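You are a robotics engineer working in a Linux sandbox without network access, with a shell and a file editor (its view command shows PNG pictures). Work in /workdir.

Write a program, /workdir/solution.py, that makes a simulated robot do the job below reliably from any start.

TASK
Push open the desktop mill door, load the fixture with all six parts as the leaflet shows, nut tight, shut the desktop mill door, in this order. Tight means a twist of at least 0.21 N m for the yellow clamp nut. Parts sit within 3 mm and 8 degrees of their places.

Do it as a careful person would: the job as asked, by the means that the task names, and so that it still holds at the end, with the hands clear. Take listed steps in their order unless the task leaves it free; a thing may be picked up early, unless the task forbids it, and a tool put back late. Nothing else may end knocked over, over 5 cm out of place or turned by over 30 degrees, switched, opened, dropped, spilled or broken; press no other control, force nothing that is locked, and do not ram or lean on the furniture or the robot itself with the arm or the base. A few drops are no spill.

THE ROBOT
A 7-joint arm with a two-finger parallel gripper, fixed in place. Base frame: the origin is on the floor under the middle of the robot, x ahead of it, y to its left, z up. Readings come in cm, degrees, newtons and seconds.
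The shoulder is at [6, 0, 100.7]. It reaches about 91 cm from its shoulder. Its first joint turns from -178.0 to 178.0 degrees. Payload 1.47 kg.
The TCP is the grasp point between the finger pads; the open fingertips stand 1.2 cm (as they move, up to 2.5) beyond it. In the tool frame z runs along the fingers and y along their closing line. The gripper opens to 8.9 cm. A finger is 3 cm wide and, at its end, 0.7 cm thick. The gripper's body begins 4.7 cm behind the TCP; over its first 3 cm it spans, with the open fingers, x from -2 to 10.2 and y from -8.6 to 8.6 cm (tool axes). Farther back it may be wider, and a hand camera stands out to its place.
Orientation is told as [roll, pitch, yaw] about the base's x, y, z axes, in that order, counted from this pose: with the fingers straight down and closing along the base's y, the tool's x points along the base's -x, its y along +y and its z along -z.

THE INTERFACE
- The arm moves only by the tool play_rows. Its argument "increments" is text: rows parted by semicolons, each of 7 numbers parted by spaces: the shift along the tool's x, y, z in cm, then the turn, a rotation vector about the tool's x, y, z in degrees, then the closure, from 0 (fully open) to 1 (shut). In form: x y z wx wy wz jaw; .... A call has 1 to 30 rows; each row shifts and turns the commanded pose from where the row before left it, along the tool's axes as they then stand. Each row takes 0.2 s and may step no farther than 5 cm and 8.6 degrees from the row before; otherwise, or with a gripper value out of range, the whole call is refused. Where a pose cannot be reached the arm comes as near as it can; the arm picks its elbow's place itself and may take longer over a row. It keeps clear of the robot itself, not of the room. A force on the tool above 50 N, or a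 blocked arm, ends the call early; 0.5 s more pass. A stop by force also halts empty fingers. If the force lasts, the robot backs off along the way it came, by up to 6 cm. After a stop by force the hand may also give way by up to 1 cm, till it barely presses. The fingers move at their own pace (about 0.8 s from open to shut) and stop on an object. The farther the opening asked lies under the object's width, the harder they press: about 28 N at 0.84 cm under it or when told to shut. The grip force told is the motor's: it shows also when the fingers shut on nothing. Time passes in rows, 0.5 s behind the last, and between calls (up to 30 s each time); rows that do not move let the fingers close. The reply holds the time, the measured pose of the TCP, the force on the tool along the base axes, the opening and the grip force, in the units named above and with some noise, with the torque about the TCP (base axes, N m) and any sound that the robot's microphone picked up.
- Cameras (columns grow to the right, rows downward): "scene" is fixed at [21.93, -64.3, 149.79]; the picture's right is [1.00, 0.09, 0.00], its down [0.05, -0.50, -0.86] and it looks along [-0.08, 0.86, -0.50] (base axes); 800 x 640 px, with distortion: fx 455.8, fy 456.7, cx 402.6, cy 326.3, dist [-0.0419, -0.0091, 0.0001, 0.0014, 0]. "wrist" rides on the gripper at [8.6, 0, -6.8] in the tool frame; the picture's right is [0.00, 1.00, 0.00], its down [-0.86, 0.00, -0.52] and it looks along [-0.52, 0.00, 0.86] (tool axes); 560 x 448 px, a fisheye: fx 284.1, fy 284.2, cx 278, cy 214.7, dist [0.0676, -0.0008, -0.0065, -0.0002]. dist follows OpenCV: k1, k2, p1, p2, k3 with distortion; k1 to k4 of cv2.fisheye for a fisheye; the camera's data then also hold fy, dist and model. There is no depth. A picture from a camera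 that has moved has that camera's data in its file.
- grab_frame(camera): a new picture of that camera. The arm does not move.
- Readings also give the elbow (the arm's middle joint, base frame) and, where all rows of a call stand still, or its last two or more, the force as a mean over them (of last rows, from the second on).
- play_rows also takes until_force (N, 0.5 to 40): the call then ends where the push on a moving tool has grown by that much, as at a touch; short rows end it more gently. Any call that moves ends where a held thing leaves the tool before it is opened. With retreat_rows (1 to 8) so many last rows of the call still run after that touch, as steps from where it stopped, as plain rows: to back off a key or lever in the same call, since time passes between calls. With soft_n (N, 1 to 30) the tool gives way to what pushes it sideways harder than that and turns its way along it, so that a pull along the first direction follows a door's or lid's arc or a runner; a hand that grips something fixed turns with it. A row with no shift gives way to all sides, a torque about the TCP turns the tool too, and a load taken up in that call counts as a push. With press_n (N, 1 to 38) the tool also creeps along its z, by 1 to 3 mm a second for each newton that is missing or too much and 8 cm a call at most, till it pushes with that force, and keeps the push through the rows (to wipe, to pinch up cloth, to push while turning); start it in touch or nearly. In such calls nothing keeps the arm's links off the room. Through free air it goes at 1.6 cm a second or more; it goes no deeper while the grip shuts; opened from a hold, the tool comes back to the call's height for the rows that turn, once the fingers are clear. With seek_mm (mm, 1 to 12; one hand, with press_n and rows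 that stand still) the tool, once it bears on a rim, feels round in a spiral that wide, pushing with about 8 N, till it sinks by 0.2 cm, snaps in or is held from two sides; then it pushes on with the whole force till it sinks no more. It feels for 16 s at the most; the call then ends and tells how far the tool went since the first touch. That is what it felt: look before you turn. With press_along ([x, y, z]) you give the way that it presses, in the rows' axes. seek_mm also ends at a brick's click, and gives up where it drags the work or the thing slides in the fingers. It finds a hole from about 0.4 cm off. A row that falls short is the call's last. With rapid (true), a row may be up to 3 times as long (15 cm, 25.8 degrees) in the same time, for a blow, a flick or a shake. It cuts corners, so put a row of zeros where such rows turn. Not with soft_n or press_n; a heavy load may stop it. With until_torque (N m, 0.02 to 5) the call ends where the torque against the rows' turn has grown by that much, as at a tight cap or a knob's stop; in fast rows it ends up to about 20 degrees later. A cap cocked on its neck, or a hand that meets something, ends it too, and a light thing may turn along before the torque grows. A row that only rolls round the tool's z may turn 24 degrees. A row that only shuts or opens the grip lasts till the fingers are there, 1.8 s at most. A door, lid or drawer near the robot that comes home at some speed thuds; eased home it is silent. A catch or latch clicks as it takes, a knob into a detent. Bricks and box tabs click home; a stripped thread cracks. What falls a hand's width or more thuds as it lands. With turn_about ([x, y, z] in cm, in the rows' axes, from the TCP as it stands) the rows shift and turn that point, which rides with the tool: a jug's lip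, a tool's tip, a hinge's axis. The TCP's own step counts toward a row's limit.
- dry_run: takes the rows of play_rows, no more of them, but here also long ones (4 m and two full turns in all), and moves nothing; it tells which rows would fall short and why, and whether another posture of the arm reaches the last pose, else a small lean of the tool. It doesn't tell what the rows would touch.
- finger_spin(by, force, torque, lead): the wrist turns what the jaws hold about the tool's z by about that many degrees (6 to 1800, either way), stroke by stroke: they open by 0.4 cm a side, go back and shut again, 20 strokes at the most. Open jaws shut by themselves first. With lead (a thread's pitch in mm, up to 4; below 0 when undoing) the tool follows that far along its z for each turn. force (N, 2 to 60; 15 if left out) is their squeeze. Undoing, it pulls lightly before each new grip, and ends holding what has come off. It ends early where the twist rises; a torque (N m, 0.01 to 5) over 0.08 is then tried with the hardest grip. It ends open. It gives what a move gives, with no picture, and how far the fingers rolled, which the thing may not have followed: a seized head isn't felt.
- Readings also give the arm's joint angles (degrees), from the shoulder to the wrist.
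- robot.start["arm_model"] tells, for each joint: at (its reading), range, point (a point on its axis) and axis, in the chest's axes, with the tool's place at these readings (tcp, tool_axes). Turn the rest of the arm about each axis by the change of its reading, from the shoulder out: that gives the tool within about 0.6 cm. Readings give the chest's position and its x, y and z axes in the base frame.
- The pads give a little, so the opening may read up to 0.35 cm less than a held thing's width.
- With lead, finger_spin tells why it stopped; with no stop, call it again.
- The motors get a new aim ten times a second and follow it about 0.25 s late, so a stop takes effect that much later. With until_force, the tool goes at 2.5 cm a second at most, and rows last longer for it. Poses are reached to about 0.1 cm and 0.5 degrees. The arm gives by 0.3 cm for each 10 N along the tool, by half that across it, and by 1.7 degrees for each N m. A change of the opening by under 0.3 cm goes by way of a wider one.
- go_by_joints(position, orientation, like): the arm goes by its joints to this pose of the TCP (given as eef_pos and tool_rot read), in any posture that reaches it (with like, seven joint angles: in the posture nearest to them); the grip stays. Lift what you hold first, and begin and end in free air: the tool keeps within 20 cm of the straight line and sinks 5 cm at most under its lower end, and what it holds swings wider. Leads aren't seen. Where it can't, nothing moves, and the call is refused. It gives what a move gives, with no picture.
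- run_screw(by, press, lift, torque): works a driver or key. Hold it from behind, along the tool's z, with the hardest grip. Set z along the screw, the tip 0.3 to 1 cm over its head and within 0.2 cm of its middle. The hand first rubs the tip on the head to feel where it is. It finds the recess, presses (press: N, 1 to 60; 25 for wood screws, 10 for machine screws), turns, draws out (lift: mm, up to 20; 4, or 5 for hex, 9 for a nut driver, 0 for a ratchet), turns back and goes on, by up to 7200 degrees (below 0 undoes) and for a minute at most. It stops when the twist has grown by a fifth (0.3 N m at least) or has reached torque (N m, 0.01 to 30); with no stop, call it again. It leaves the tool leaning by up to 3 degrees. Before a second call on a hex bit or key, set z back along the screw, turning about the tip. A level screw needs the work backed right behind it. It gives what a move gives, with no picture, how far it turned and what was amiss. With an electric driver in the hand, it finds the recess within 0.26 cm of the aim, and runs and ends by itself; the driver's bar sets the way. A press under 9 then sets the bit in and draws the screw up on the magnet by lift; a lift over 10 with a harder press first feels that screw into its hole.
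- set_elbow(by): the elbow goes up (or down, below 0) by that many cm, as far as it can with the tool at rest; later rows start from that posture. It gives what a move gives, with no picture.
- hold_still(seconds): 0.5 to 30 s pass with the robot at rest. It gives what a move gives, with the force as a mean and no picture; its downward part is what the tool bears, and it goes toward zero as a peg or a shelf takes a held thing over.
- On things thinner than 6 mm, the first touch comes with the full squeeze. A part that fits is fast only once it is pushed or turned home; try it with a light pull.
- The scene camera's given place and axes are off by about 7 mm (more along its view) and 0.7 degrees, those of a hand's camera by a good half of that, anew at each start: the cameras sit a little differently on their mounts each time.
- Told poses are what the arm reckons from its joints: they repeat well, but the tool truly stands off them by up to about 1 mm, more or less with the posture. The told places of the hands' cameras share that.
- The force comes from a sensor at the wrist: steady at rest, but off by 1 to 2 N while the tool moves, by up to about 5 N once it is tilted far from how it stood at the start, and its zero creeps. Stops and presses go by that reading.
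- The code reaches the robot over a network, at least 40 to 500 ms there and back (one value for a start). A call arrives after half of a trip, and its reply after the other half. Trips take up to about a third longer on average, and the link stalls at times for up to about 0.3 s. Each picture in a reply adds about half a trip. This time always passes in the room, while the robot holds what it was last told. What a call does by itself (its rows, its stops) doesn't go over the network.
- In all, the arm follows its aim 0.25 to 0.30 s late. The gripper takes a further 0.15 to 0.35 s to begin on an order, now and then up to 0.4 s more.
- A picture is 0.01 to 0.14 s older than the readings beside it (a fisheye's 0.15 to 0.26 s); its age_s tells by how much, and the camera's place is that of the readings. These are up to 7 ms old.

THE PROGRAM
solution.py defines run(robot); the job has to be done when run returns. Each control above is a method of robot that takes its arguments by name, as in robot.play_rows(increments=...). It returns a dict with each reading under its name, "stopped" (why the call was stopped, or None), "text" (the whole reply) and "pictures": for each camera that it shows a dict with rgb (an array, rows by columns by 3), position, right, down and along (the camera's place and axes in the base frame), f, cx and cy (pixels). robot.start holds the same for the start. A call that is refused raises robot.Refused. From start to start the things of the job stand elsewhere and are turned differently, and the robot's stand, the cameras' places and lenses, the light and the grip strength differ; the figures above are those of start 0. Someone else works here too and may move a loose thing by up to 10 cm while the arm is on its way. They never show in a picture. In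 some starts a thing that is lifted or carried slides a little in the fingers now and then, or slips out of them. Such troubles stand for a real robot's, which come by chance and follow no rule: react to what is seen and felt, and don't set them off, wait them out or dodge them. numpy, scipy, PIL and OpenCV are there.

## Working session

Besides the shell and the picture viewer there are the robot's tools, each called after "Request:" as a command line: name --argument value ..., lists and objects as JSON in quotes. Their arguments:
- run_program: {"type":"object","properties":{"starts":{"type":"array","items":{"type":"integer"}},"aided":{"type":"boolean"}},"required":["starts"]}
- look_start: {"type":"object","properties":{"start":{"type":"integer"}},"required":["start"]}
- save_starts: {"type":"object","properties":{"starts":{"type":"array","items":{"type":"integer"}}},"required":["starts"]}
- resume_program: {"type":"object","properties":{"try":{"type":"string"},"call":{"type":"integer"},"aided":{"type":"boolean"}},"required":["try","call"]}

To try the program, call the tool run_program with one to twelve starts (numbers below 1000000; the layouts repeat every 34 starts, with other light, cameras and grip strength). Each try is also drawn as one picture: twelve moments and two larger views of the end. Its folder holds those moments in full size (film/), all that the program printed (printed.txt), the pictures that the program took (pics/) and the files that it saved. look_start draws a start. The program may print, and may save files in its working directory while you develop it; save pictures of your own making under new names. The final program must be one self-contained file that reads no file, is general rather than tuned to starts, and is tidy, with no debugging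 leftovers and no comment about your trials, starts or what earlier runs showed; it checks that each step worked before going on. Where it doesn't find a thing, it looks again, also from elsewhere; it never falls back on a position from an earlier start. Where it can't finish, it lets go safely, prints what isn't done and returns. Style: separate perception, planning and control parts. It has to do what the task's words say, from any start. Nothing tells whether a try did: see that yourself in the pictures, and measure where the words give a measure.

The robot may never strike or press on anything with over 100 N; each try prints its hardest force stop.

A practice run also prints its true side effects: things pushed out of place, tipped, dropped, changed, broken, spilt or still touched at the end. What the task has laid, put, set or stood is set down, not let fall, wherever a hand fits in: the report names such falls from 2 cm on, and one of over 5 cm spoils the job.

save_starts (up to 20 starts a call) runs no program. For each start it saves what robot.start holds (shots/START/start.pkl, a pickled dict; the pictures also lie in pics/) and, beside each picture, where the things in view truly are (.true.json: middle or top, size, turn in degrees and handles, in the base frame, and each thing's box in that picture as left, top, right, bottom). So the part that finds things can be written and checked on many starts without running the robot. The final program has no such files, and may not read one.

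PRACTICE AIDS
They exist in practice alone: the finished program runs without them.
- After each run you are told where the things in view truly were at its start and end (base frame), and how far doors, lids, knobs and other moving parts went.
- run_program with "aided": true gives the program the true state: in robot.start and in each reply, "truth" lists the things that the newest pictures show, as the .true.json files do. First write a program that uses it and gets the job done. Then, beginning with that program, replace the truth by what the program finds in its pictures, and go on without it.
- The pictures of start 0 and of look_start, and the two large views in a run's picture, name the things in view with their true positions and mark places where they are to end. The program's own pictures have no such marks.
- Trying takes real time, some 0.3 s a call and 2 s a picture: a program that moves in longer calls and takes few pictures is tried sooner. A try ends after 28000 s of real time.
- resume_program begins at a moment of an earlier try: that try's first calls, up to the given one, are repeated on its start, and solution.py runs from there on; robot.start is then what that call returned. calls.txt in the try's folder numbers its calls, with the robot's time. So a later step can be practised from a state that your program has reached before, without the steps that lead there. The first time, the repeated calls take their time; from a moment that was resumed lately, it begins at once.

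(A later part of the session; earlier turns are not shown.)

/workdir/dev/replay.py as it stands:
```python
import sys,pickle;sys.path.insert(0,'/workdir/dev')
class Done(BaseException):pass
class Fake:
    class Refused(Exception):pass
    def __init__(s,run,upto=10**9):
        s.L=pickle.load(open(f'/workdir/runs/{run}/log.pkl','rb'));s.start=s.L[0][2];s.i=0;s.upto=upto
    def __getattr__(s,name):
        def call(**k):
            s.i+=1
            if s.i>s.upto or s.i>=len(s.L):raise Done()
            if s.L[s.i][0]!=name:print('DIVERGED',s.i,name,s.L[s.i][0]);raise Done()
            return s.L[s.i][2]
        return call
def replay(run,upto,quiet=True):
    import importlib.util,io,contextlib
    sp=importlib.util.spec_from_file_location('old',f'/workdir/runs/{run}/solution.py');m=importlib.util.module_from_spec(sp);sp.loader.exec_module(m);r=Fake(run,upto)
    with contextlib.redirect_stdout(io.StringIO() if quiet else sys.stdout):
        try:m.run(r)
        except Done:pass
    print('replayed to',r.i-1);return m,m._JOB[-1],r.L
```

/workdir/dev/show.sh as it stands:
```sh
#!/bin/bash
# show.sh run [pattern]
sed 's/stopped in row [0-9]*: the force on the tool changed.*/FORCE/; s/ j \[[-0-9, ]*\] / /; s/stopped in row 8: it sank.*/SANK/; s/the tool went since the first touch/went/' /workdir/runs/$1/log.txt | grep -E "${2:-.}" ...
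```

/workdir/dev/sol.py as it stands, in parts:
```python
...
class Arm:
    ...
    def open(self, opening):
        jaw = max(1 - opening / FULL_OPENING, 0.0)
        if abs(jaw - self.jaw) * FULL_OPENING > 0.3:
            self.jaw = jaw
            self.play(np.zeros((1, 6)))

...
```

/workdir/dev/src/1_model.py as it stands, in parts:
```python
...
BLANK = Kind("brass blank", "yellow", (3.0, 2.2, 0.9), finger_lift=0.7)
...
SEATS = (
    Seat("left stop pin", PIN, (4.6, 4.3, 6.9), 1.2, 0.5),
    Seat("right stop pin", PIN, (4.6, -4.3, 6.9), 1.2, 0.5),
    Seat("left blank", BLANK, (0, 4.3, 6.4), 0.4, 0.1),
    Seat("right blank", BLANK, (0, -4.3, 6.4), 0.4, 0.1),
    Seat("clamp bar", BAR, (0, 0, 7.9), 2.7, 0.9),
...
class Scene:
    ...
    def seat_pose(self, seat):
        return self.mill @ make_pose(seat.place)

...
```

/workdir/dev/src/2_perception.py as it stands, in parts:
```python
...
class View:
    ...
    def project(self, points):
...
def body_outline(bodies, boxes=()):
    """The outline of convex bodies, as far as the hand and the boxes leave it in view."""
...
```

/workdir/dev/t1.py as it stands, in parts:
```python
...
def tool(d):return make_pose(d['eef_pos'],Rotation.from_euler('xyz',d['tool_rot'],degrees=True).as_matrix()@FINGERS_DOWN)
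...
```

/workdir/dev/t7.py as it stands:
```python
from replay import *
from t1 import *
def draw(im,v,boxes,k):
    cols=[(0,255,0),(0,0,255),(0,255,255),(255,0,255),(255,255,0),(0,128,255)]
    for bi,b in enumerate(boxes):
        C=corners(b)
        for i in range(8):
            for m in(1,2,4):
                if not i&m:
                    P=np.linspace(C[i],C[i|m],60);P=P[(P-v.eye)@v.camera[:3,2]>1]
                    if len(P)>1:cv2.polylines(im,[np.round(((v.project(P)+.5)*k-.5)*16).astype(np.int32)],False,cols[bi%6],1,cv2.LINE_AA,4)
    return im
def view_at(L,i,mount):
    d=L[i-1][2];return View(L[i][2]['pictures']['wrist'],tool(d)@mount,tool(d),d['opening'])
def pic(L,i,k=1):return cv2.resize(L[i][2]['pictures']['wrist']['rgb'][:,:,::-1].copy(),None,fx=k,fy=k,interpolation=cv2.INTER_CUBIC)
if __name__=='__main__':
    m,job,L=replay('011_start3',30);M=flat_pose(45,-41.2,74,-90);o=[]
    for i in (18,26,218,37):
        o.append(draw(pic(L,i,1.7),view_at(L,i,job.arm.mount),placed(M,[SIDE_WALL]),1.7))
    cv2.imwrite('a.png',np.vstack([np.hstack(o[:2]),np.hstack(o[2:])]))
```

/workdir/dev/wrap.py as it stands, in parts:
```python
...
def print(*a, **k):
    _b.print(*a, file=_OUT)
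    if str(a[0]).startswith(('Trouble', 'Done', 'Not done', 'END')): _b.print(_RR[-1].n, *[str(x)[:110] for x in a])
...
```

Request:
run_program --starts '[65,66,96,97,98,101,105,82,84,85,86,87]' --aided true

```text
start 65: the program ran to its end; ended at 695 s after 237 calls; force stops 0; side effects: none; picture: runs/017_start65/film.png
truly, at the start (base frame, cm): desktop mill door middle [20.3, 55.0, 91.0], slid to 0.0 (shut 0.0, open 31.0); red stop pin middle [55.1, 21.2, 75.6], turned 6.0 degrees; red stop pin middle [35.1, 40.5, 75.6], turned -94.0 degrees; brass blank middle [46.7, 21.7, 74.9], turned 142.0 degrees; brass blank middle [45.2, 42.0, 74.9], turned 35.0 degrees; blue clamp bar middle [51.6, 31.2, 74.6], turned -145.0 degrees; yellow clamp nut middle [55.1, 40.0, 74.9], turned -89.0 degrees; stop pin holder middle [32.2, 28.6, 74.8], turned -45.0 degrees
truly, at the end (base frame, cm): desktop mill door middle [20.3, 55.0, 91.0], slid to -0.0 (shut 0.0, open 31.0); brass blank middle [19.0, 60.5, 80.4], turned -44.0 degrees; brass blank middle [25.2, 54.4, 80.4], turned 135.0 degrees; stop pin holder middle [32.2, 28.6, 74.8], turned -45.0 degrees
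truly, parts that move: desktop mill door slides from 0 (shut) to 310 (open) mm: 0 at the start, 0 to 310 on the way, -0 at the end
237 Done: the fixture is loaded, the nut is tight and the door is shut.
237 END calls 237 real 499s cpu 11s

start 66: the program ran to its end; ended at 687 s after 247 calls; force stops 0; side effects: none; picture: runs/017_start66/film.png
truly, at the start (base frame, cm): desktop mill door middle [38.2, 49.5, 91.0], slid to 0.0 (shut 0.0, open 31.0); red stop pin middle [43.3, 27.3, 75.6], turned -95.0 degrees; red stop pin middle [23.0, 6.8, 75.6], turned -123.0 degrees; brass blank middle [34.2, 21.9, 74.9], turned -176.0 degrees; brass blank middle [43.7, 13.7, 74.9], turned -95.0 degrees; blue clamp bar middle [49.1, 26.4, 74.6], turned -91.0 degrees; yellow clamp nut middle [37.2, 29.9, 74.9], turned 41.0 degrees
truly, at the end (base frame, cm): desktop mill door middle [38.2, 49.5, 91.0], slid to -0.0 (shut 0.0, open 31.0); brass blank middle [41.2, 45.7, 80.4], turned 90.0 degrees; brass blank middle [41.2, 54.4, 80.4], turned 90.0 degrees; stop pin holder middle [28.0, 22.5, 74.8], turned -90.0 degrees
truly, parts that move: desktop mill door slides from 0 (shut) to 310 (open) mm: 0 at the start, 0 to 310 on the way, -0 at the end
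247 Done: the fixture is loaded, the nut is tight and the door is shut.
247 END calls 247 real 501s cpu 11s

start 96: the program ran to its end; ended at 703 s after 228 calls; force stops 0; side effects: none; picture: runs/017_start96/film.png
truly, at the start (base frame, cm): desktop mill door middle [20.3, 55.0, 91.0], slid to 0.0 (shut 0.0, open 31.0); red stop pin middle [45.2, 40.7, 75.6], turned 167.0 degrees; red stop pin middle [25.3, 28.8, 75.6], turned 109.0 degrees; brass blank middle [50.6, 30.4, 74.9], turned 32.0 degrees; brass blank middle [57.8, 22.4, 74.9], turned -29.0 degrees; blue clamp bar middle [41.0, 44.6, 74.6], turned -111.0 degrees; yellow clamp nut middle [41.4, 29.3, 74.9], turned 99.0 degrees; stop pin holder middle [32.2, 28.6, 74.8], turned -45.0 degrees
truly, at the end (base frame, cm): desktop mill door middle [20.3, 55.0, 91.0], slid to -0.0 (shut 0.0, open 31.0); brass blank middle [19.0, 60.5, 80.4], turned 135.0 degrees; brass blank middle [25.1, 54.4, 80.4], turned -45.0 degrees; blue clamp bar middle [22.1, 57.5, 81.9], turned 135.0 degrees; stop pin holder middle [32.2, 28.6, 74.8], turned -45.0 degrees
truly, parts that move: desktop mill door slides from 0 (shut) to 310 (open) mm: 0 at the start, 0 to 310 on the way, -0 at the end
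228 Done: the fixture is loaded, the nut is tight and the door is shut.
228 END calls 228 real 489s cpu 12s

start 97: the program ran to its end; ended at 932 s after 470 calls; force stops 0; side effects: none; picture: runs/017_start97/film.png
truly, at the start (base frame, cm): desktop mill door middle [48.2, 39.5, 91.0], slid to 0.0 (shut 0.0, open 31.0); red stop pin middle [39.1, 4.0, 75.6], turned -100.0 degrees; red stop pin middle [33.5, 15.9, 75.6], turned -34.0 degrees; brass blank middle [58.5, 15.3, 74.9], turned 119.0 degrees; brass blank middle [46.3, 12.9, 74.9], turned -170.0 degrees; blue clamp bar middle [46.2, -10.9, 74.6], turned 24.0 degrees; yellow clamp nut middle [56.5, 5.4, 74.9], turned -59.0 degrees; stop pin holder middle [38.0, 12.5, 74.8], turned -90.0 degrees
truly, at the end (base frame, cm): desktop mill door middle [48.2, 70.5, 91.0], slid to 31.0 (shut 0.0, open 31.0); red stop pin middle [55.8, 35.7, 80.3], turned -70.0 degrees; red stop pin middle [55.8, 44.3, 80.3], turned -65.0 degrees; brass blank middle [51.4, 35.7, 80.6], turned 89.0 degrees; brass blank middle [51.2, 44.3, 80.4], turned 90.0 degrees; blue clamp bar middle [51.2, 40.1, 82.1], turned 91.0 degrees; yellow clamp nut middle [51.2, 40.0, 83.6], turned 120.0 degrees; stop pin holder middle [38.0, 12.5, 74.8], turned -90.0 degrees
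truly, parts that move: desktop mill door slides from 0 (shut) to 310 (open) mm: 0 at the start, 0 to 310 on the way, 310 at the end
55 Trouble: the stop pin has left the fingers
81 Trouble: the stop pin has left the fingers
138 Trouble: the stop pin has left the fingers
291 Trouble: the fixture is not as the leaflet shows
317 Trouble: the part could not be lifted
357 Trouble: the part could not be lifted
393 Trouble: the part could not be lifted
426 Trouble: the part could not be lifted
464 Trouble: the part could not be lifted
470 Not done: right blank in its place, nut tight, door shut after loading
470 END calls 470 real 686s cpu 42s

start 98: the program ran to its end; ended at 705 s after 250 calls; force stops 0; side effects: none; picture: runs/017_start98/film.png
truly, at the start (base frame, cm): desktop mill door middle [48.2, 39.5, 91.0], slid to 0.0 (shut 0.0, open 31.0); red stop pin middle [49.7, 10.5, 75.6], turned -26.0 degrees; red stop pin middle [41.0, 2.4, 75.6], turned 103.0 degrees; brass blank middle [53.0, 18.2, 74.9], turned -9.0 degrees; brass blank middle [59.5, 6.9, 74.9], turned 91.0 degrees; blue clamp bar middle [36.3, 2.3, 74.6], turned -96.0 degrees; yellow clamp nut middle [34.2, 28.6, 74.9], turned 111.0 degrees; leaflet middle [74.2, 0.4, 87.3], turned -90.0 degrees; stop pin holder middle [38.0, 12.5, 74.8], turned -90.0 degrees
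truly, at the end (base frame, cm): desktop mill door middle [48.2, 39.5, 91.0], slid to -0.0 (shut 0.0, open 31.0); brass blank middle [51.3, 35.7, 80.4], turned -90.0 degrees; brass blank middle [51.3, 44.3, 80.4], turned -90.0 degrees; stop pin holder middle [38.0, 12.5, 74.8], turned -90.0 degrees
truly, parts that move: desktop mill door slides from 0 (shut) to 310 (open) mm: 0 at the start, 0 to 310 on the way, -0 at the end
109 Trouble: the left blank did not go in
169 Trouble: the fingers did not get the clamp bar
250 Done: the fixture is loaded, the nut is tight and the door is shut.
250 END calls 250 real 500s cpu 13s

start 101: the program ran to its end; ended at 655 s after 237 calls; force stops 0; side effects: none; picture: runs/017_start101/film.png
truly, at the start (base frame, cm): desktop mill door middle [38.2, 44.5, 91.0], slid to 0.0 (shut 0.0, open 31.0); red stop pin middle [37.5, 16.9, 75.6], turned 67.0 degrees; red stop pin middle [23.7, 22.0, 75.6], turned 174.0 degrees; brass blank middle [49.5, 6.4, 74.9], turned 112.0 degrees; brass blank middle [42.4, 22.7, 74.9], turned 173.0 degrees; blue clamp bar middle [50.5, 19.1, 74.6], turned 86.0 degrees; yellow clamp nut middle [23.5, 6.6, 74.9], turned -65.0 degrees
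truly, at the end (base frame, cm): desktop mill door middle [38.2, 44.5, 91.0], slid to -0.0 (shut 0.0, open 31.0); brass blank middle [41.2, 49.3, 80.4], turned -90.0 degrees; brass blank middle [41.2, 40.7, 80.4], turned 90.0 degrees; stop pin holder middle [28.0, 17.5, 74.8], turned -90.0 degrees
truly, parts that move: desktop mill door slides from 0 (shut) to 310 (open) mm: 0 at the start, 0 to 310 on the way, -0 at the end
237 Done: the fixture is loaded, the nut is tight and the door is shut.
237 END calls 237 real 494s cpu 12s

start 105: the program ran to its end; ended at 587 s after 227 calls; force stops 0; side effects: none; picture: runs/017_start105/film.png
truly, at the start (base frame, cm): desktop mill door middle [44.5, -38.2, 91.0], slid to 0.0 (shut 0.0, open 31.0); red stop pin middle [0.9, -32.4, 75.6], turned -172.0 degrees; red stop pin middle [24.5, -25.8, 75.6], turned -117.0 degrees; brass blank middle [14.0, -37.5, 74.9], turned 24.0 degrees; brass blank middle [6.5, -26.2, 74.9], turned -23.0 degrees; blue clamp bar middle [4.0, -41.6, 74.6], turned -178.0 degrees; yellow clamp nut middle [-2.5, -28.2, 74.9], turned -83.0 degrees; stop pin holder middle [17.5, -28.0, 74.8], turned 180.0 degrees
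truly, at the end (base frame, cm): desktop mill door middle [44.5, -38.2, 91.0], slid to -0.0 (shut 0.0, open 31.0); red stop pin middle [49.3, -45.8, 80.3], turned -136.0 degrees; brass blank middle [49.3, -41.2, 80.4], turned -180.0 degrees; brass blank middle [40.7, -41.2, 80.4], turned -180.0 degrees; blue clamp bar middle [45.0, -41.2, 81.9], turned -180.0 degrees; yellow clamp nut middle [45.0, -41.2, 83.4], turned -76.0 degrees; stop pin holder middle [17.5, -28.0, 74.8], turned 180.0 degrees
truly, parts that move: desktop mill door slides from 0 (shut) to 310 (open) mm: 0 at the start, 0 to 310 on the way, -0 at the end
227 Done: the fixture is loaded, the nut is tight and the door is shut.
227 END calls 227 real 438s cpu 12s

start 82: the program ran to its end; ended at 607 s after 227 calls; force stops 0; side effects: none; picture: runs/017_start82/film.png
truly, at the start (base frame, cm): desktop mill door middle [38.2, 49.5, 91.0], slid to 0.0 (shut 0.0, open 31.0); red stop pin middle [22.7, 21.9, 75.6], turned 10.0 degrees; red stop pin middle [42.7, 22.3, 75.6], turned 105.0 degrees; brass blank middle [23.7, 35.2, 74.9], turned -42.0 degrees; brass blank middle [50.9, 27.8, 74.9], turned 171.0 degrees; blue clamp bar middle [48.7, 15.8, 74.6], turned -102.0 degrees; yellow clamp nut middle [41.5, 10.3, 74.9], turned 126.0 degrees; stop pin holder middle [28.0, 22.5, 74.8], turned -90.0 degrees; leaflet middle [68.3, 9.0, 87.3], turned -85.0 degrees
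truly, at the end (base frame, cm): desktop mill door middle [38.2, 49.5, 91.0], slid to -0.0 (shut 0.0, open 31.0); brass blank middle [41.1, 54.3, 80.4], turned -90.0 degrees; brass blank middle [41.2, 45.7, 80.4], turned 90.0 degrees; stop pin holder middle [28.0, 22.5, 74.8], turned -90.0 degrees
truly, parts that move: desktop mill door slides from 0 (shut) to 310 (open) mm: 0 at the start, 0 to 310 on the way, -0 at the end
227 Done: the fixture is loaded, the nut is tight and the door is shut.
227 END calls 227 real 459s cpu 11s

start 84: the program ran to its end; ended at 603 s after 223 calls; force stops 0; side effects: none; picture: runs/017_start84/film.png
truly, at the start (base frame, cm): desktop mill door middle [38.2, 49.5, 91.0], slid to 0.0 (shut 0.0, open 31.0); red stop pin middle [24.4, 32.8, 75.6], turned -141.0 degrees; red stop pin middle [36.1, 22.9, 75.6], turned 37.0 degrees; brass blank middle [35.1, 15.9, 74.9], turned 167.0 degrees; brass blank middle [38.1, 4.7, 74.9], turned -175.0 degrees; blue clamp bar middle [45.3, 26.1, 74.6], turned 10.0 degrees; yellow clamp nut middle [28.1, 8.9, 74.9], turned -129.0 degrees; stop pin holder middle [28.0, 22.5, 74.8], turned -90.0 degrees
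truly, at the end (base frame, cm): desktop mill door middle [38.2, 49.5, 91.0], slid to -0.0 (shut 0.0, open 31.0); brass blank middle [41.2, 45.8, 80.4], turned -90.0 degrees; brass blank middle [41.2, 54.3, 80.4], turned -90.0 degrees; stop pin holder middle [28.0, 22.5, 74.8], turned -90.0 degrees
truly, parts that move: desktop mill door slides from 0 (shut) to 310 (open) mm: 0 at the start, 0 to 310 on the way, -0 at the end
223 Done: the fixture is loaded, the nut is tight and the door is shut.
223 END calls 223 real 447s cpu 12s

start 85: the program ran to its end; ended at 739 s after 244 calls; force stops 0; side effects: none; picture: runs/017_start85/film.png
truly, at the start (base frame, cm): desktop mill door middle [49.5, -43.2, 91.0], slid to 0.0 (shut 0.0, open 31.0); red stop pin middle [28.2, -43.1, 75.6], turned -164.0 degrees; red stop pin middle [36.8, -27.6, 75.6], turned 145.0 degrees; brass blank middle [0.9, -34.2, 74.9], turned 165.0 degrees; brass blank middle [13.0, -42.7, 74.9], turned 138.0 degrees; blue clamp bar middle [21.2, -52.3, 74.6], turned 147.0 degrees; yellow clamp nut middle [11.4, -55.0, 74.9], turned 107.0 degrees; leaflet middle [9.1, -70.8, 87.3], turned -179.0 degrees; stop pin holder middle [22.5, -33.0, 74.8], turned 180.0 degrees
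truly, at the end (base frame, cm): desktop mill door middle [49.5, -43.2, 91.0], slid to -0.0 (shut 0.0, open 31.0); red stop pin middle [45.7, -50.8, 80.3], turned 76.0 degrees; red stop pin middle [54.3, -50.8, 80.3], turned 162.0 degrees; brass blank middle [45.7, -46.2, 80.4], turned 0.0 degrees; brass blank middle [54.2, -46.2, 80.4], turned 180.0 degrees; blue clamp bar middle [50.0, -46.2, 81.9], turned 0.0 degrees; yellow clamp nut middle [50.0, -46.2, 83.4], turned 96.0 degrees; stop pin holder middle [22.5, -33.0, 74.8], turned 180.0 degrees
truly, parts that move: desktop mill door slides from 0 (shut) to 310 (open) mm: 0 at the start, 0 to 310 on the way, -0 at the end
130 Trouble: the brass blank is not where it was
244 Done: the fixture is loaded, the nut is tight and the door is shut.
244 END calls 244 real 506s cpu 12s

start 86: the program ran to its end; ended at 667 s after 247 calls; force stops 0; side effects: none; picture: runs/017_start86/film.png
truly, at the start (base frame, cm): desktop mill door middle [48.2, 39.5, 91.0], slid to 0.0 (shut 0.0, open 31.0); red stop pin middle [65.1, 9.1, 75.6], turned 157.0 degrees; red stop pin middle [46.7, 16.4, 75.6], turned -105.0 degrees; brass blank middle [48.8, 10.7, 74.9], turned -74.0 degrees; brass blank middle [44.1, 0.6, 74.9], turned 177.0 degrees; blue clamp bar middle [47.8, -8.4, 74.6], turned -135.0 degrees; yellow clamp nut middle [38.7, -8.1, 74.9], turned 41.0 degrees; stop pin holder middle [38.0, 12.5, 74.8], turned -90.0 degrees
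truly, at the end (base frame, cm): desktop mill door middle [48.2, 39.5, 91.0], slid to -0.0 (shut 0.0, open 31.0); red stop pin middle [55.8, 44.3, 80.3], turned 180.0 degrees; red stop pin middle [55.8, 35.7, 80.3], turned 119.0 degrees; brass blank middle [51.2, 35.7, 80.4], turned 90.0 degrees; brass blank middle [51.2, 44.3, 80.4], turned -90.0 degrees; blue clamp bar middle [51.2, 40.1, 81.9], turned -90.0 degrees; yellow clamp nut middle [51.2, 40.0, 83.4], turned 54.0 degrees; stop pin holder middle [38.0, 12.5, 74.8], turned -90.0 degrees
truly, parts that move: desktop mill door slides from 0 (shut) to 310 (open) mm: 0 at the start, 0 to 310 on the way, -0 at the end
139 Trouble: the fingers did not get the brass blank
247 Done: the fixture is loaded, the nut is tight and the door is shut.
247 END calls 247 real 476s cpu 12s

start 87: the program ran to its end; ended at 665 s after 225 calls; force stops 0; side effects: none; picture: runs/017_start87/film.png
truly, at the start (base frame, cm): desktop mill door middle [48.2, 39.5, 91.0], slid to 0.0 (shut 0.0, open 31.0); red stop pin middle [33.4, 14.0, 75.6], turned 170.0 degrees; red stop pin middle [43.8, 15.3, 75.6], turned -35.0 degrees; brass blank middle [54.7, 9.4, 74.9], turned 32.0 degrees; brass blank middle [42.2, 1.0, 74.9], turned -43.0 degrees; blue clamp bar middle [58.6, -5.8, 74.6], turned 16.0 degrees; yellow clamp nut middle [54.6, 1.4, 74.9], turned 101.0 degrees; stop pin holder middle [38.0, 12.5, 74.8], turned -90.0 degrees
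truly, at the end (base frame, cm): desktop mill door middle [48.2, 39.5, 91.0], slid to -0.0 (shut 0.0, open 31.0); red stop pin middle [55.8, 44.3, 80.3], turned 168.0 degrees; red stop pin middle [55.8, 35.7, 80.3], turned -19.0 degrees; brass blank middle [51.2, 44.4, 80.4], turned 90.0 degrees; brass blank middle [51.2, 35.7, 80.4], turned 90.0 degrees; blue clamp bar middle [51.2, 40.1, 81.9], turned 90.0 degrees; yellow clamp nut middle [51.2, 40.0, 83.4], turned 87.0 degrees; stop pin holder middle [38.0, 12.5, 74.8], turned -90.0 degrees
truly, parts that move: desktop mill door slides from 0 (shut) to 310 (open) mm: 0 at the start, 0 to 310 on the way, -0 at the end
225 Done: the fixture is loaded, the nut is tight and the door is shut.
225 END calls 225 real 485s cpu 11s
```

```bash
cd /workdir; dev/show.sh 017_start97 "Trouble|>|put/move|seek|squeeze|release|spin|wrench" 200 | sed 's/ Tz [-0-9.]* / /' | grep -v " n0 " | grep -v find_parts | awk '/could not be lifted/{exit} 1'; echo; dev/show.sh 017_start98 "Trouble|>|put/move|seek|squeeze" 200 | sed 's/ Tz [-0-9.]* / /' | grep -v find_parts | awk '/track_part brass/{p=1} /get the clamp/{exit} p'; cat dev/o2.txt
```

```text
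   > search_mill q0.62 [52.5 40.5 74. ] [0. 0. 1.]
   > fit_fingers q0.99 [ 0.23  0.26 -0.56] [0.1 0.6 0.2]
   > fit_mill q0.57 [51.1  40.13 74.  ] [-0.  -0.   0.3]
   > search_leaflet [ 21.49 -46.42  -0.  ] 6
   > measure_door 30.9
   > fit_fixture q1.00 [51.25 40.03 74.  ] [-0.  -0.  -0.1] d [ 0.14 -0.09 -0.  ] [ 0.   0.  -0.4]
   > fit_fixture q1.00 [51.19 39.98 74.  ] [-0.  -0.  -0.1] d [ 0.09 -0.14 -0.  ] [ 0.   0.  -0.4]
   > fit_fixture q0.97 [51.22 40.02 74.  ] [-0.  -0.  -0.2] d [ 0.12 -0.11  0.  ] [ 0.  -0.  -0.5]
   > track_part stop pin q1.00 [-0.04  0.07 -0.  ] [ 0. -0.  0.] | est-true [0.05 0.04 0.6 ] red stop pin tilt 0
53 t92 pick/squeeze/open [-17.59 -24.09   3.96] F [0.1, -0.4, 0.2] o 1.4  
Trouble: the stop pin has left the fingers
   > track_part stop pin q1.00 [-0.04  0.01 -0.  ] [-0. -0.  0.] | est-true [0.06 0.04 0.6 ] red stop pin tilt 0
74 t127 pick/squeeze/open [-17.57 -24.15   3.92] F [-0.1, -0.3, -0.1] o 1.4  
Trouble: the stop pin has left the fingers
   > track_part stop pin q1.00 [-0.01 -0.   -0.  ] [-0. -0. -0.] | est-true [0.01 0.   0.6 ] red stop pin tilt 0
114 t211 pick/squeeze/open [-8.67 -1.87  7.38] F [0.2, -0.3, -0.5] o 1.4  
   > fit_held q0.74 grip [0.03 0.   1.68] d [-0.01  0.    0.07] [-0. -0. -0.] | est-true [0.01 0.05 0.55] red stop pin tilt 0
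122 t224 put/move [ 4.65  4.29 10.36] F [0.3, -0.2, -0.7] o 1.4  
123 t228 put/move [4.66 4.27 8.61] F [0.2, -0.3, 0.0] o 1.4  STOP FORCE
124 t229 put/release/open [4.66 4.28 8.61] F [0.2, -0.1, -0.5] o 1.85  
125 t232 put/release/rise/shift/move [ 4.67  4.28 13.57] F [0.2, -0.1, -0.4] o 1.85  
   > fit_seated stop pin q1.00 n1 [0.01 0.01 0.  ] [ 0.  -0.1  0. ] | est-true [0.04 0.   0.6 ] red stop pin tilt 0
   > track_part stop pin q1.00 [-0.11 -0.09 -0.  ] [-0. -0.  0.] | est-true [0.   0.03 0.6 ] red stop pin tilt 0
136 t249 pick/squeeze/open [-11.92 -36.08   3.95] F [0.1, -0.1, -0.5] o 1.4  
Trouble: the stop pin has left the fingers
   > track_part stop pin q1.00 [-0.08  0.08 -0.  ] [ 0. -0.  0.] | est-true [-0.    0.05  0.6 ] red stop pin tilt 0
152 t274 pick/squeeze/open [-12.08 -35.98   3.9 ] F [-0.1, -0.1, -0.4] o 1.36  
   > fit_held q0.74 grip [-0.01  0.    1.7 ] d [-0.02  0.    0.13] [ 0. -0. -0.] | est-true [-0.03  0.05  0.61] red stop pin tilt 0
159 t287 put/move [ 4.57 -4.25 10.41] F [0.1, -0.3, -0.5] o 1.36  
160 t290 put/move [ 4.59 -4.23  9.82] F [0.2, -0.4, 0.1] o 1.36  STOP FORCE
161 t292 put/seek [ 4.57 -4.28  8.72] F [0.2, -0.1, -0.3] o 1.36 {'went': [-0.01, -0.07, -1.08]} STOP SANK
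162 t294 put/release/open [ 4.57 -4.28  8.71] F [0.1, -0.2, -0.5] o 1.89  
163 t297 put/release/rise/shift/move [ 4.56 -4.27 13.64] F [0.1, 0.0, -0.5] o 1.89  
   > fit_seated stop pin q1.00 n1 [ 0.01  0.01 -0.01] [-0.  -0.1  0. ] | est-true [0.01 0.   0.6 ] red stop pin tilt 0
   > track_part brass blank q1.00 [-0.03  0.17  0.  ] [0.  0.  0.3] | est-true [0.02 0.05 0.01] brass blank tilt 0
175 t321 pick/squeeze/open [ -4.73 -27.58   3.  ] F [0.1, -0.1, -0.4] o 4.41  
   > fit_held q1.00 grip [-0.51  0.    2.09] d [ 0.02 -0.   -0.02] [-0.  -0.6  0. ] | est-true [0.1  0.   0.05] brass blank tilt 0
191 t355 put/move [-0.48  4.27  9.53] F [-0.1, -0.4, -4.4] o 4.41  
192 t358 put/move [-0.48  4.28  8.52] F [0.5, 0.0, -2.4] o 4.41  STOP FORCE
193 t359 put/release/open [-0.47  4.28  8.54] F [0.0, -0.1, -0.7] o 4.87  
194 t362 put/release/rise/shift/move [-0.53  4.22 13.47] F [-0.3, -0.3, -0.3] o 4.83  
   > fit_seated brass blank q0.98 n1 [ 0.11 -0.02 -0.01] [-0.2  0.4  0.4] | est-true [0.04 0.02 0.  ] brass blank tilt 0
   > track_part brass blank q0.98 [-0.23  0.06 -0.  ] [ 0.  -0.   0.5] | est-true [-0.06 -0.02  0.  ] brass blank tilt 0
207 t386 pick/squeeze/open [  5.12 -25.93   3.25] F [-0.8, -0.4, -0.5] o 4.41  
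   > fit_held q0.88 grip [2.05 0.   2.75] d [-0.16 -0.    0.  ] [-0.   2.5 -0. ] | est-true [-0.19  0.07 -0.05] brass blank tilt 0
216 t405 put/move [-2.28 -4.3   9.93] F [0.1, -0.7, -4.3] o 4.41  
217 t407 put/move [-2.16 -4.25  9.32] F [0.3, -0.3, -2.3] o 4.41  STOP FORCE
218 t411 put/seek [-2.42 -4.33  8.79] F [0.7, 0.1, -2.0] o 4.41 {'went': [-0.24, -0.05, -0.55]} STOP SANK
219 t413 put/release/open [-2.37 -4.22  8.8 ] F [0.5, -0.5, -0.3] o 4.87  
220 t416 put/release/rise/shift/move [-2.37 -4.23 13.91] F [0.2, -0.7, -0.3] o 4.87  
   > fit_seated brass blank q0.97 n1 [ 0.02 -0.   -0.11] [-0.1 -1.1 -0.8] | est-true [-0.29  0.02 -0.2 ] brass blank tilt 4
   > track_part clamp bar q1.00 [-0.03  0.11  0.  ] [-0.  0.  0.] | est-true [-0.05  0.02  0.01] blue clamp bar tilt 0
233 t435 pick/squeeze/open [ -4.85 -50.88   2.82] F [0.3, -0.2, -0.3] o 2.8  
   > fit_held q0.93 grip [-0.06  0.    2.21] d [0.03 0.   0.31] [ 0.  -0.7  0. ] | est-true [0.   0.02 0.05] blue clamp bar tilt 0
241 t451 put/move [ 0.01  0.   13.71] F [0.0, -0.3, -2.6] o 2.8  
242 t456 put/move [ 0.01  0.02 11.09] F [0.2, 0.0, -2.4] o 2.8  STOP FORCE
243 t457 put/release/open [ 0.04  0.06 11.16] F [0.2, 0.2, -0.4] o 3.29  
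244 t460 put/release/rise/shift/move [-0.    0.05 16.06] F [0.3, -0.1, -0.3] o 3.29  
   > fit_seated clamp bar q1.00 n1 [-0.01  0.02  0.11] [-0.9 -0.7 -0.2] | est-true [ 0.02 -0.08 -0.2 ] blue clamp bar tilt 4
   > track_part clamp nut q1.00 [-0.05  0.12  0.  ] [-0. -0. -0.] | est-true [0.01 0.01 0.3 ] yellow clamp nut tilt 0
255 t478 pick/squeeze/open [  5.47 -34.6    2.86] F [0.3, -0.1, -0.4] o 3.18  
   > fit_held q0.84 grip [0.06 0.   1.66] d [-0.02  0.   -0.47] [ 0.  -0.3 -0. ] | est-true [0.06 0.02 0.33] yellow clamp nut tilt 0
263 t494 put/move [ 0.03  0.07 12.96] F [0.5, -0.2, -0.6] o 3.08  
264 t497 put/move [ 0.04 -0.03 11.67] F [0.9, 0.4, 0.3] o 3.08  STOP FORCE
265 t498 put/release/open [-0.01 -0.11 11.7 ] F [0.4, -0.3, -0.4] o 3.74  
266 t501 put/release/rise/shift/move [-0.   -0.06 16.62] F [0.4, -0.3, -0.4] o 3.74  
   > fit_seated clamp nut q1.00 n1 [-0.   -0.    0.06] [ 0.1 -0.  -0. ] | est-true [0.02 0.02 0.3 ] yellow clamp nut tilt 0
272 t578 tighten/<genexpr>/spin [-0.03  0.   12.  ] F [0.2, 0.2, -0.3] o 4.72 {'fingers rolled': 1110.0, 'strokes': 7} 
273 t628 tighten/<genexpr>/spin [-0.   -0.05 11.98] F [0.2, 0.0, -0.3] o 4.72 {'fingers rolled': 489.0, 'strokes': 5} STOP the twist at the wrist rose to the torque asked for
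274 t629 tighten/squeeze/open [-0.   -0.05 11.99] F [0.4, 0.2, -0.2] o 3.11  
275 t631 tighten/wrench [-0.   -0.05 11.99] F [0.4, 0.0, -0.3] o 3.11  STOP stopped in row 4: the torque grew by the amount asked; the commanded pose is now the measured one
   > fit_seated stop pin q0.87 n2 [-0.01 -0.03  0.06] [ 0.1 -0.1  0. ] | est-true [0.04 0.   0.6 ] red stop pin tilt 0
   > fit_seated stop pin q0.95 n2 [0.01 0.01 0.06] [-0.1  0.   0. ] | est-true [0.01 0.   0.6 ] red stop pin tilt 0
   > fit_seated brass blank q0.93 n2 [ 0.01 -0.08  0.18] [-0.1 -0.6  0.2] | est-true [0.04 0.02 0.  ] brass blank tilt 0
   > fit_seated brass blank q0.99 n2 [ 0.28 -0.01  0.4 ] [-0.8 -1.9 -1.8] | est-true [-0.29  0.02 -0.2 ] brass blank tilt 4
   > fit_seated clamp bar q0.99 n2 [-0.01  0.04  0.32] [-1.2 -0.2 -0.3] | est-true [ 0.02 -0.08 -0.2 ] blue clamp bar tilt 3
   > fit_seated clamp nut q0.98 n2 [-0.01 -0.01  0.28] [-0.  0.  0.] | est-true [0.02 0.02 0.1 ] yellow clamp nut tilt 0
   > fit_seated brass blank q0.93 n2 [ 0.31 -0.06  0.32] [-1.5 -2.8 -1.6] | est-true [-0.29  0.02 -0.2 ] brass blank tilt 4
   > fit_seated clamp bar q1.00 n2 [0.01 0.02 0.25] [-1.2 -0.6 -0.2] | est-true [ 0.02 -0.08 -0.2 ] blue clamp bar tilt 3
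Trouble: the fixture is not as the leaflet shows
   > fit_seated stop pin q0.95 n2 [-0.03 -0.03  0.08] [ 0.  -0.2  0. ] | est-true [0.04 0.   0.6 ] red stop pin tilt 0
   > fit_seated stop pin q0.96 n2 [-0.01  0.02  0.06] [-0.  0.  0.] | est-true [0.01 0.   0.6 ] red stop pin tilt 0
   > fit_seated brass blank q0.92 n2 [-0.02 -0.07  0.2 ] [-0.2 -0.8  0.3] | est-true [0.04 0.02 0.  ] brass blank tilt 0
   > fit_seated clamp bar q0.99 n2 [-0.03  0.05  0.36] [-0.9 -0.2 -0.3] | est-true [ 0.02 -0.08 -0.2 ] blue clamp bar tilt 3
   > fit_seated clamp nut q0.98 n2 [-0.02  0.01  0.03] [-0.1 -0.   0. ] | est-true [0.02 0.   0.38] yellow clamp nut tilt 0
   > fit_seated clamp bar q1.00 n2 [0.02 0.04 0.28] [-0.8 -0.7 -0.2] | est-true [ 0.02 -0.08 -0.2 ] blue clamp bar tilt 3
   > track_part brass blank q0.76 [-0.13  0.06 -0.  ] [-0.  -0.   0.1] | est-true [-0.07  0.02  0.2 ] brass blank tilt 4
313 t689 pick/squeeze/open [ 0.2  -6.47  8.67] F [0.5, -0.1, 0.1] o 6.09  
316 t693 pick/rise/release/open [ 0.2  -6.5   8.69] F [0.2, -0.1, -0.1] o 6.51  
317 t696 pick/rise/release/rise/shift/move [ 0.15 -6.53 13.61] F [0.1, -0.3, 0.0] o 6.51  

   > track_part brass blank q1.00 [ 0.01 -0.02  0.  ] [ 0.   0.  -0.1] | est-true [-0.   -0.04 -0.  ] brass blank tilt 0
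101 t210 pick/squeeze/open [  8.31 -33.12   3.23] F [-0.2, 0.5, -0.3] o 4.39  
   > fit_held q0.97 grip [-0.43  0.    2.28] d [-0.   -0.    0.01] [-0.  -0.5 -0. ] | est-true [-0.03 -0.09 -0.05] brass blank tilt 0
106 t220 set_aside/put/move [  1.05 -38.99   3.82] F [0.4, 0.4, -3.9] o 4.39  
107 t222 set_aside/put/move [  1.02 -38.98   3.23] F [0.1, 0.4, -3.4] o 4.39  STOP FORCE
Trouble: the left blank did not go in
   > track_part brass blank q1.00 [0.07 0.02 0.  ] [ 0.   0.  -0.1] | est-true [-0.01 -0.08 -0.01] brass blank tilt 0
116 t238 pick/squeeze/open [  1.54 -39.01   2.99] F [0.7, 0.2, -0.2] o 4.39  
   > fit_held q0.98 grip [-0.46  0.    2.09] d [ 0.    0.   -0.03] [ 0.  -0.2 -0. ] | est-true [ 0.03  0.   -0.01] brass blank tilt 0
125 t262 put/move [-0.46  4.31  9.46] F [0.2, 0.7, -4.1] o 4.39  
126 t264 put/move [-0.42  4.33  8.68] F [0.0, 0.5, -3.6] o 4.39  STOP FORCE
   > fit_seated brass blank q1.00 n1 [ 0.1 -0.   0. ] [0.1 0.1 0.2] | est-true [-0.08  0.   -0.01] brass blank tilt 0
   > track_part brass blank q1.00 [-0.09 -0.14  0.  ] [0. 0. 0.] | est-true [-0.02 -0.11 -0.  ] brass blank tilt 0
141 t297 pick/squeeze/open [  1.38 -24.48   3.29] F [-0.3, 0.0, 0.3] o 4.39  
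   > fit_held q1.00 grip [-2.14  0.    2.79] d [ 0.01  0.   -0.01] [ 0.  0. -0.] | est-true [-0.04 -0.08  0.02] brass blank tilt 0
152 t329 put/move [-2.64 -4.31  9.78] F [-0.4, 0.3, -3.9] o 4.39  
153 t332 put/move [-2.53 -4.3   8.82] F [-0.1, 0.7, -2.7] o 4.39  STOP FORCE
   > fit_seated brass blank q0.98 n1 [ 0.12  0.01 -0.  ] [-0.2  0.5  0.2] | est-true [-0.08  0.   -0.01] brass blank tilt 0
   > track_part clamp bar q1.00 [ 0.01  0.05 -0.  ] [ 0.  0. -0.] | est-true [ 0.03 -0.04  0.  ] blue clamp bar tilt 0
167 t360 pick/squeeze/open [-14.85 -37.79   2.88] F [0.5, 0.3, 0.4] o 0.0  
0 left blank at 18.4 -21.7 yaw 170 reach 61 NO PLAN
6 clamp bar at -9.6 -24.8 yaw 7 reach 46 NO PLAN
bad 2 of 150
bad 0 of 100
```

```bash
cd /workdir/dev; export OMP_NUM_THREADS=1 OPENBLAS_NUM_THREADS=1; cat collect.py t12.py; cat > t20.py <<'E'
from t7 import *
o=[]
run='017_start97'
T=open(f'/workdir/runs/{run}/log.txt').read().split('\n')
k=[j for j,l in enumerate(T) if 'fit_held' in l and 'grip [2.05' in l][0];i=int(T[k-1].split()[0])
m,job,L=replay(run,i-1);v=view_at(L,i,job.arm.mount);g=job.held.grip
im=pic(L,i,3)
for p in v.project(body_outline([BLANK.body])(v,v.tool@g)[0]):cv2.circle(im,tuple(((p+.5)*3).astype(int)),1,(0,0,255),-1)
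o.append(im[300:1100,450:1250])
print([t for t in L[i][2]['truth'] if 'blank' in t['name']])
i=222;v=view_at(L,i,job.arm.mount);im=pic(L,i,3)
for p in v.project(body_outline([BLANK.body])(v,job.scene.seat_pose(m.SEATS[3]))[0]):cv2.circle(im,tuple(((p+.5)*3).astype(int)),1,(0,0,255),-1)
o.append(im[100:900,450:1250])
cv2.imwrite('a.png',np.hstack(o))
E
python t20.py
```

```text
# collect.py run... : replays runs and stores every perception call's arguments, with the truth beside it
import sys,pickle,importlib.util,io,contextlib,copy,os,numpy as np
from replay import Fake,Done
NAMES=('fit_mill','fit_fixture','find_parts','track_part','fit_held','fit_seated','search_mill','search_leaflet','measure_door','fit_fingers')
def collect(run):
    sp=importlib.util.spec_from_file_location('old',f'/workdir/runs/{run}/solution.py');m=importlib.util.module_from_spec(sp);sp.loader.exec_module(m);r=Fake(run)
    vi=m.View.__init__
    def init(s,picture,*a,**k):vi(s,picture,*a,**k);s.index=r.i;s.cam='scene' if picture.get('model')!='fisheye' else 'wrist'
    m.View.__init__=init
    def enc(a):
        if isinstance(a,m.View):return ('View',a.index,a.cam,a.camera.copy(),a.tool,a.opening)
        if isinstance(a,m.Kind):return ('Kind',a.name)
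        if isinstance(a,m.Part):return ('Part',a.kind.name,a.pose.copy())
        if isinstance(a,m.Box):return ('Box',a.pose,a.half)
        if isinstance(a,m.Scene):return ('Scene',a.mill,a.leaflet,a.door,[enc(p) for p in a.loose],{s.name:enc(p) for s,p in a.seated.items()})
        if isinstance(a,list):return [enc(x) for x in a]
        return copy.copy(a)
    out=[]
    def spy(n):
        f=getattr(m,n)
        def w(*a):out.append((n,r.i,[enc(x) for x in a]));return f(*a)
        setattr(m,n,w)
    for n in NAMES:spy(n)
    with contextlib.redirect_stdout(io.StringIO()):
        try:m.run(r)
        except Done:pass
    pickle.dump(out,open(f'/workdir/runs/{run}/fits.pkl','wb'));print(run,len(out),r.i,len(r.L))
def load(run,names=NAMES):
    import sol as S
    if not os.path.exists(f'/workdir/runs/{run}/fits.pkl'):collect(run)
    L=pickle.load(open(f'/workdir/runs/{run}/log.pkl','rb'));K={k.name:k for k in S.KINDS};cache={}
    def dec(a):
        if isinstance(a,list):return [dec(x) for x in a]
        if not isinstance(a,tuple):return a
        if a[0]=='View':
            key=(a[1],a[3].tobytes())
            if key not in cache:
                v=S.View(L[a[1]][2]['pictures'][a[2]],*a[3:]);v.index=a[1];v.truth=L[a[1]][2].get('truth');v.rgb=L[a[1]][2]['pictures'][a[2]]['rgb'];cache[key]=v
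            return cache[key]
        if a[0]=='Kind':return K[a[1]]
        if a[0]=='Part':return S.Part(K[a[1]],a[2])
        if a[0]=='Box':return S.Box(a[1],a[2])
        if a[0]=='Scene':
            s=S.Scene();s.mill,s.leaflet,s.door=a[1:4];s.loose=dec(a[4]);s.seated={x:dec(a[5][x.name]) for x in S.SEATS if x.name in a[5]};return s
        return a
    res=[]
    for n,i,a in pickle.load(open(f'/workdir/runs/{run}/fits.pkl','rb')):
        if n in names:
            a=dec(a)
            if n=='track_part':a[2].loose=[p if np.abs(p.pose-a[1].pose).max()>1e-9 else a[1] for p in a[2].loose]
            res.append((n,i,a))
    return res
def true_of(view,kind,pose):
    T=[t for t in view.truth or [] if t['name'].endswith(kind.name)]
    if not T:return None
    t=min(T,key=lambda t:np.linalg.norm(pose[:3,3]-t['centre']))
    return np.array(t['centre'])+pose[:3,2]*{'stop pin':.6,'clamp nut':.3}.get(kind.name,0),t
if __name__=='__main__':
    for r in sys.argv[1:]:collect(r)
from collect import *
import sol as S,glob
from sol import *
np.set_printoptions(precision=2,suppress=True,linewidth=200)
for d in sorted(sum((glob.glob(f'/workdir/runs/{p}*') for p in sys.argv[1:]),[])):
    r=d.split('/')[-1]
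    with contextlib.redirect_stdout(io.StringIO()):D=load(r,('fit_held',))
    for n,i,(v,kind,grip) in D:
        f=fit_held(v,kind,grip);P=v.tool@f.pose;t=true_of(v,kind,P)
        if t is None:continue
        sl=v.tool[:3,:3].T@(t[0]-(v.tool@grip)[:3,3]);err=v.tool[:3,:3].T@(P[:3,3]-t[0])
        if length(sl)>.25 or length(err)>.2 or abs(kind.lean(P)-t[1]['tilt'])>2:print(r,i,kind.name,'true slide',sl,'down',-v.tool[2,:3],'q%.2f'%f.quality,'err',err,'lean %.1f'%kind.lean(P),t[1]['tilt'])
replayed to 214
[{'name': 'brass blank', 'centre': [51.3, 35.7, 85.5], 'size': [4.4, 6.0, 1.8], 'yaw': 90.0, 'tilt': 0, 'foot_top_z': [84.6, 86.4]}, {'name': 'brass blank', 'centre': [51.2, 44.3, 80.4], 'size': [4.4, 6.0, 1.8], 'yaw': 90.0, 'tilt': 0, 'foot_top_z': [79.5, 81.3]}]
```

View /workdir/dev/a.png

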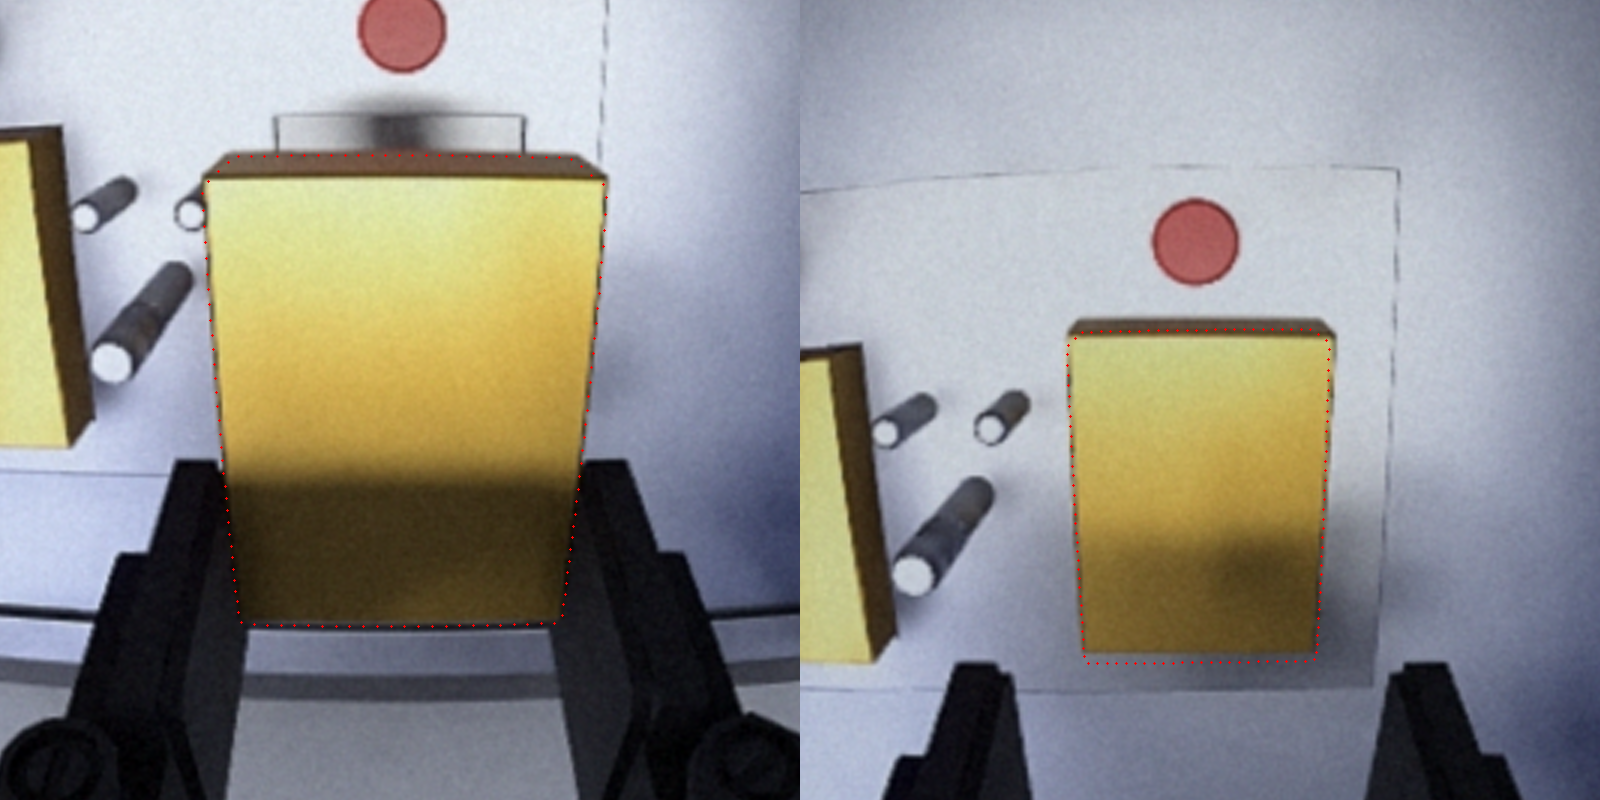

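```bash
cd /workdir/dev; export OMP_NUM_THREADS=1 OPENBLAS_NUM_THREADS=1; ls ../runs/*/fits.pkl | wc -l; time python collect.py $(cd ../runs; for d in 013* 014* 017*; do [ -f $d/fits.pkl ] || echo $d; done) 2>&1 | tail -30
```

```text
29
017_start101 35 237 238
017_start105 34 227 228
017_start65 34 237 238
017_start66 34 247 248
017_start82 35 227 228
017_start84 34 223 224
017_start85 37 244 245
017_start86 36 247 248
017_start87 34 225 226
017_start96 34 228 229
017_start97 90 470 471
017_start98 39 250 251
real	3m12.016s
user	3m8.735s
sys	0m1.873s
```

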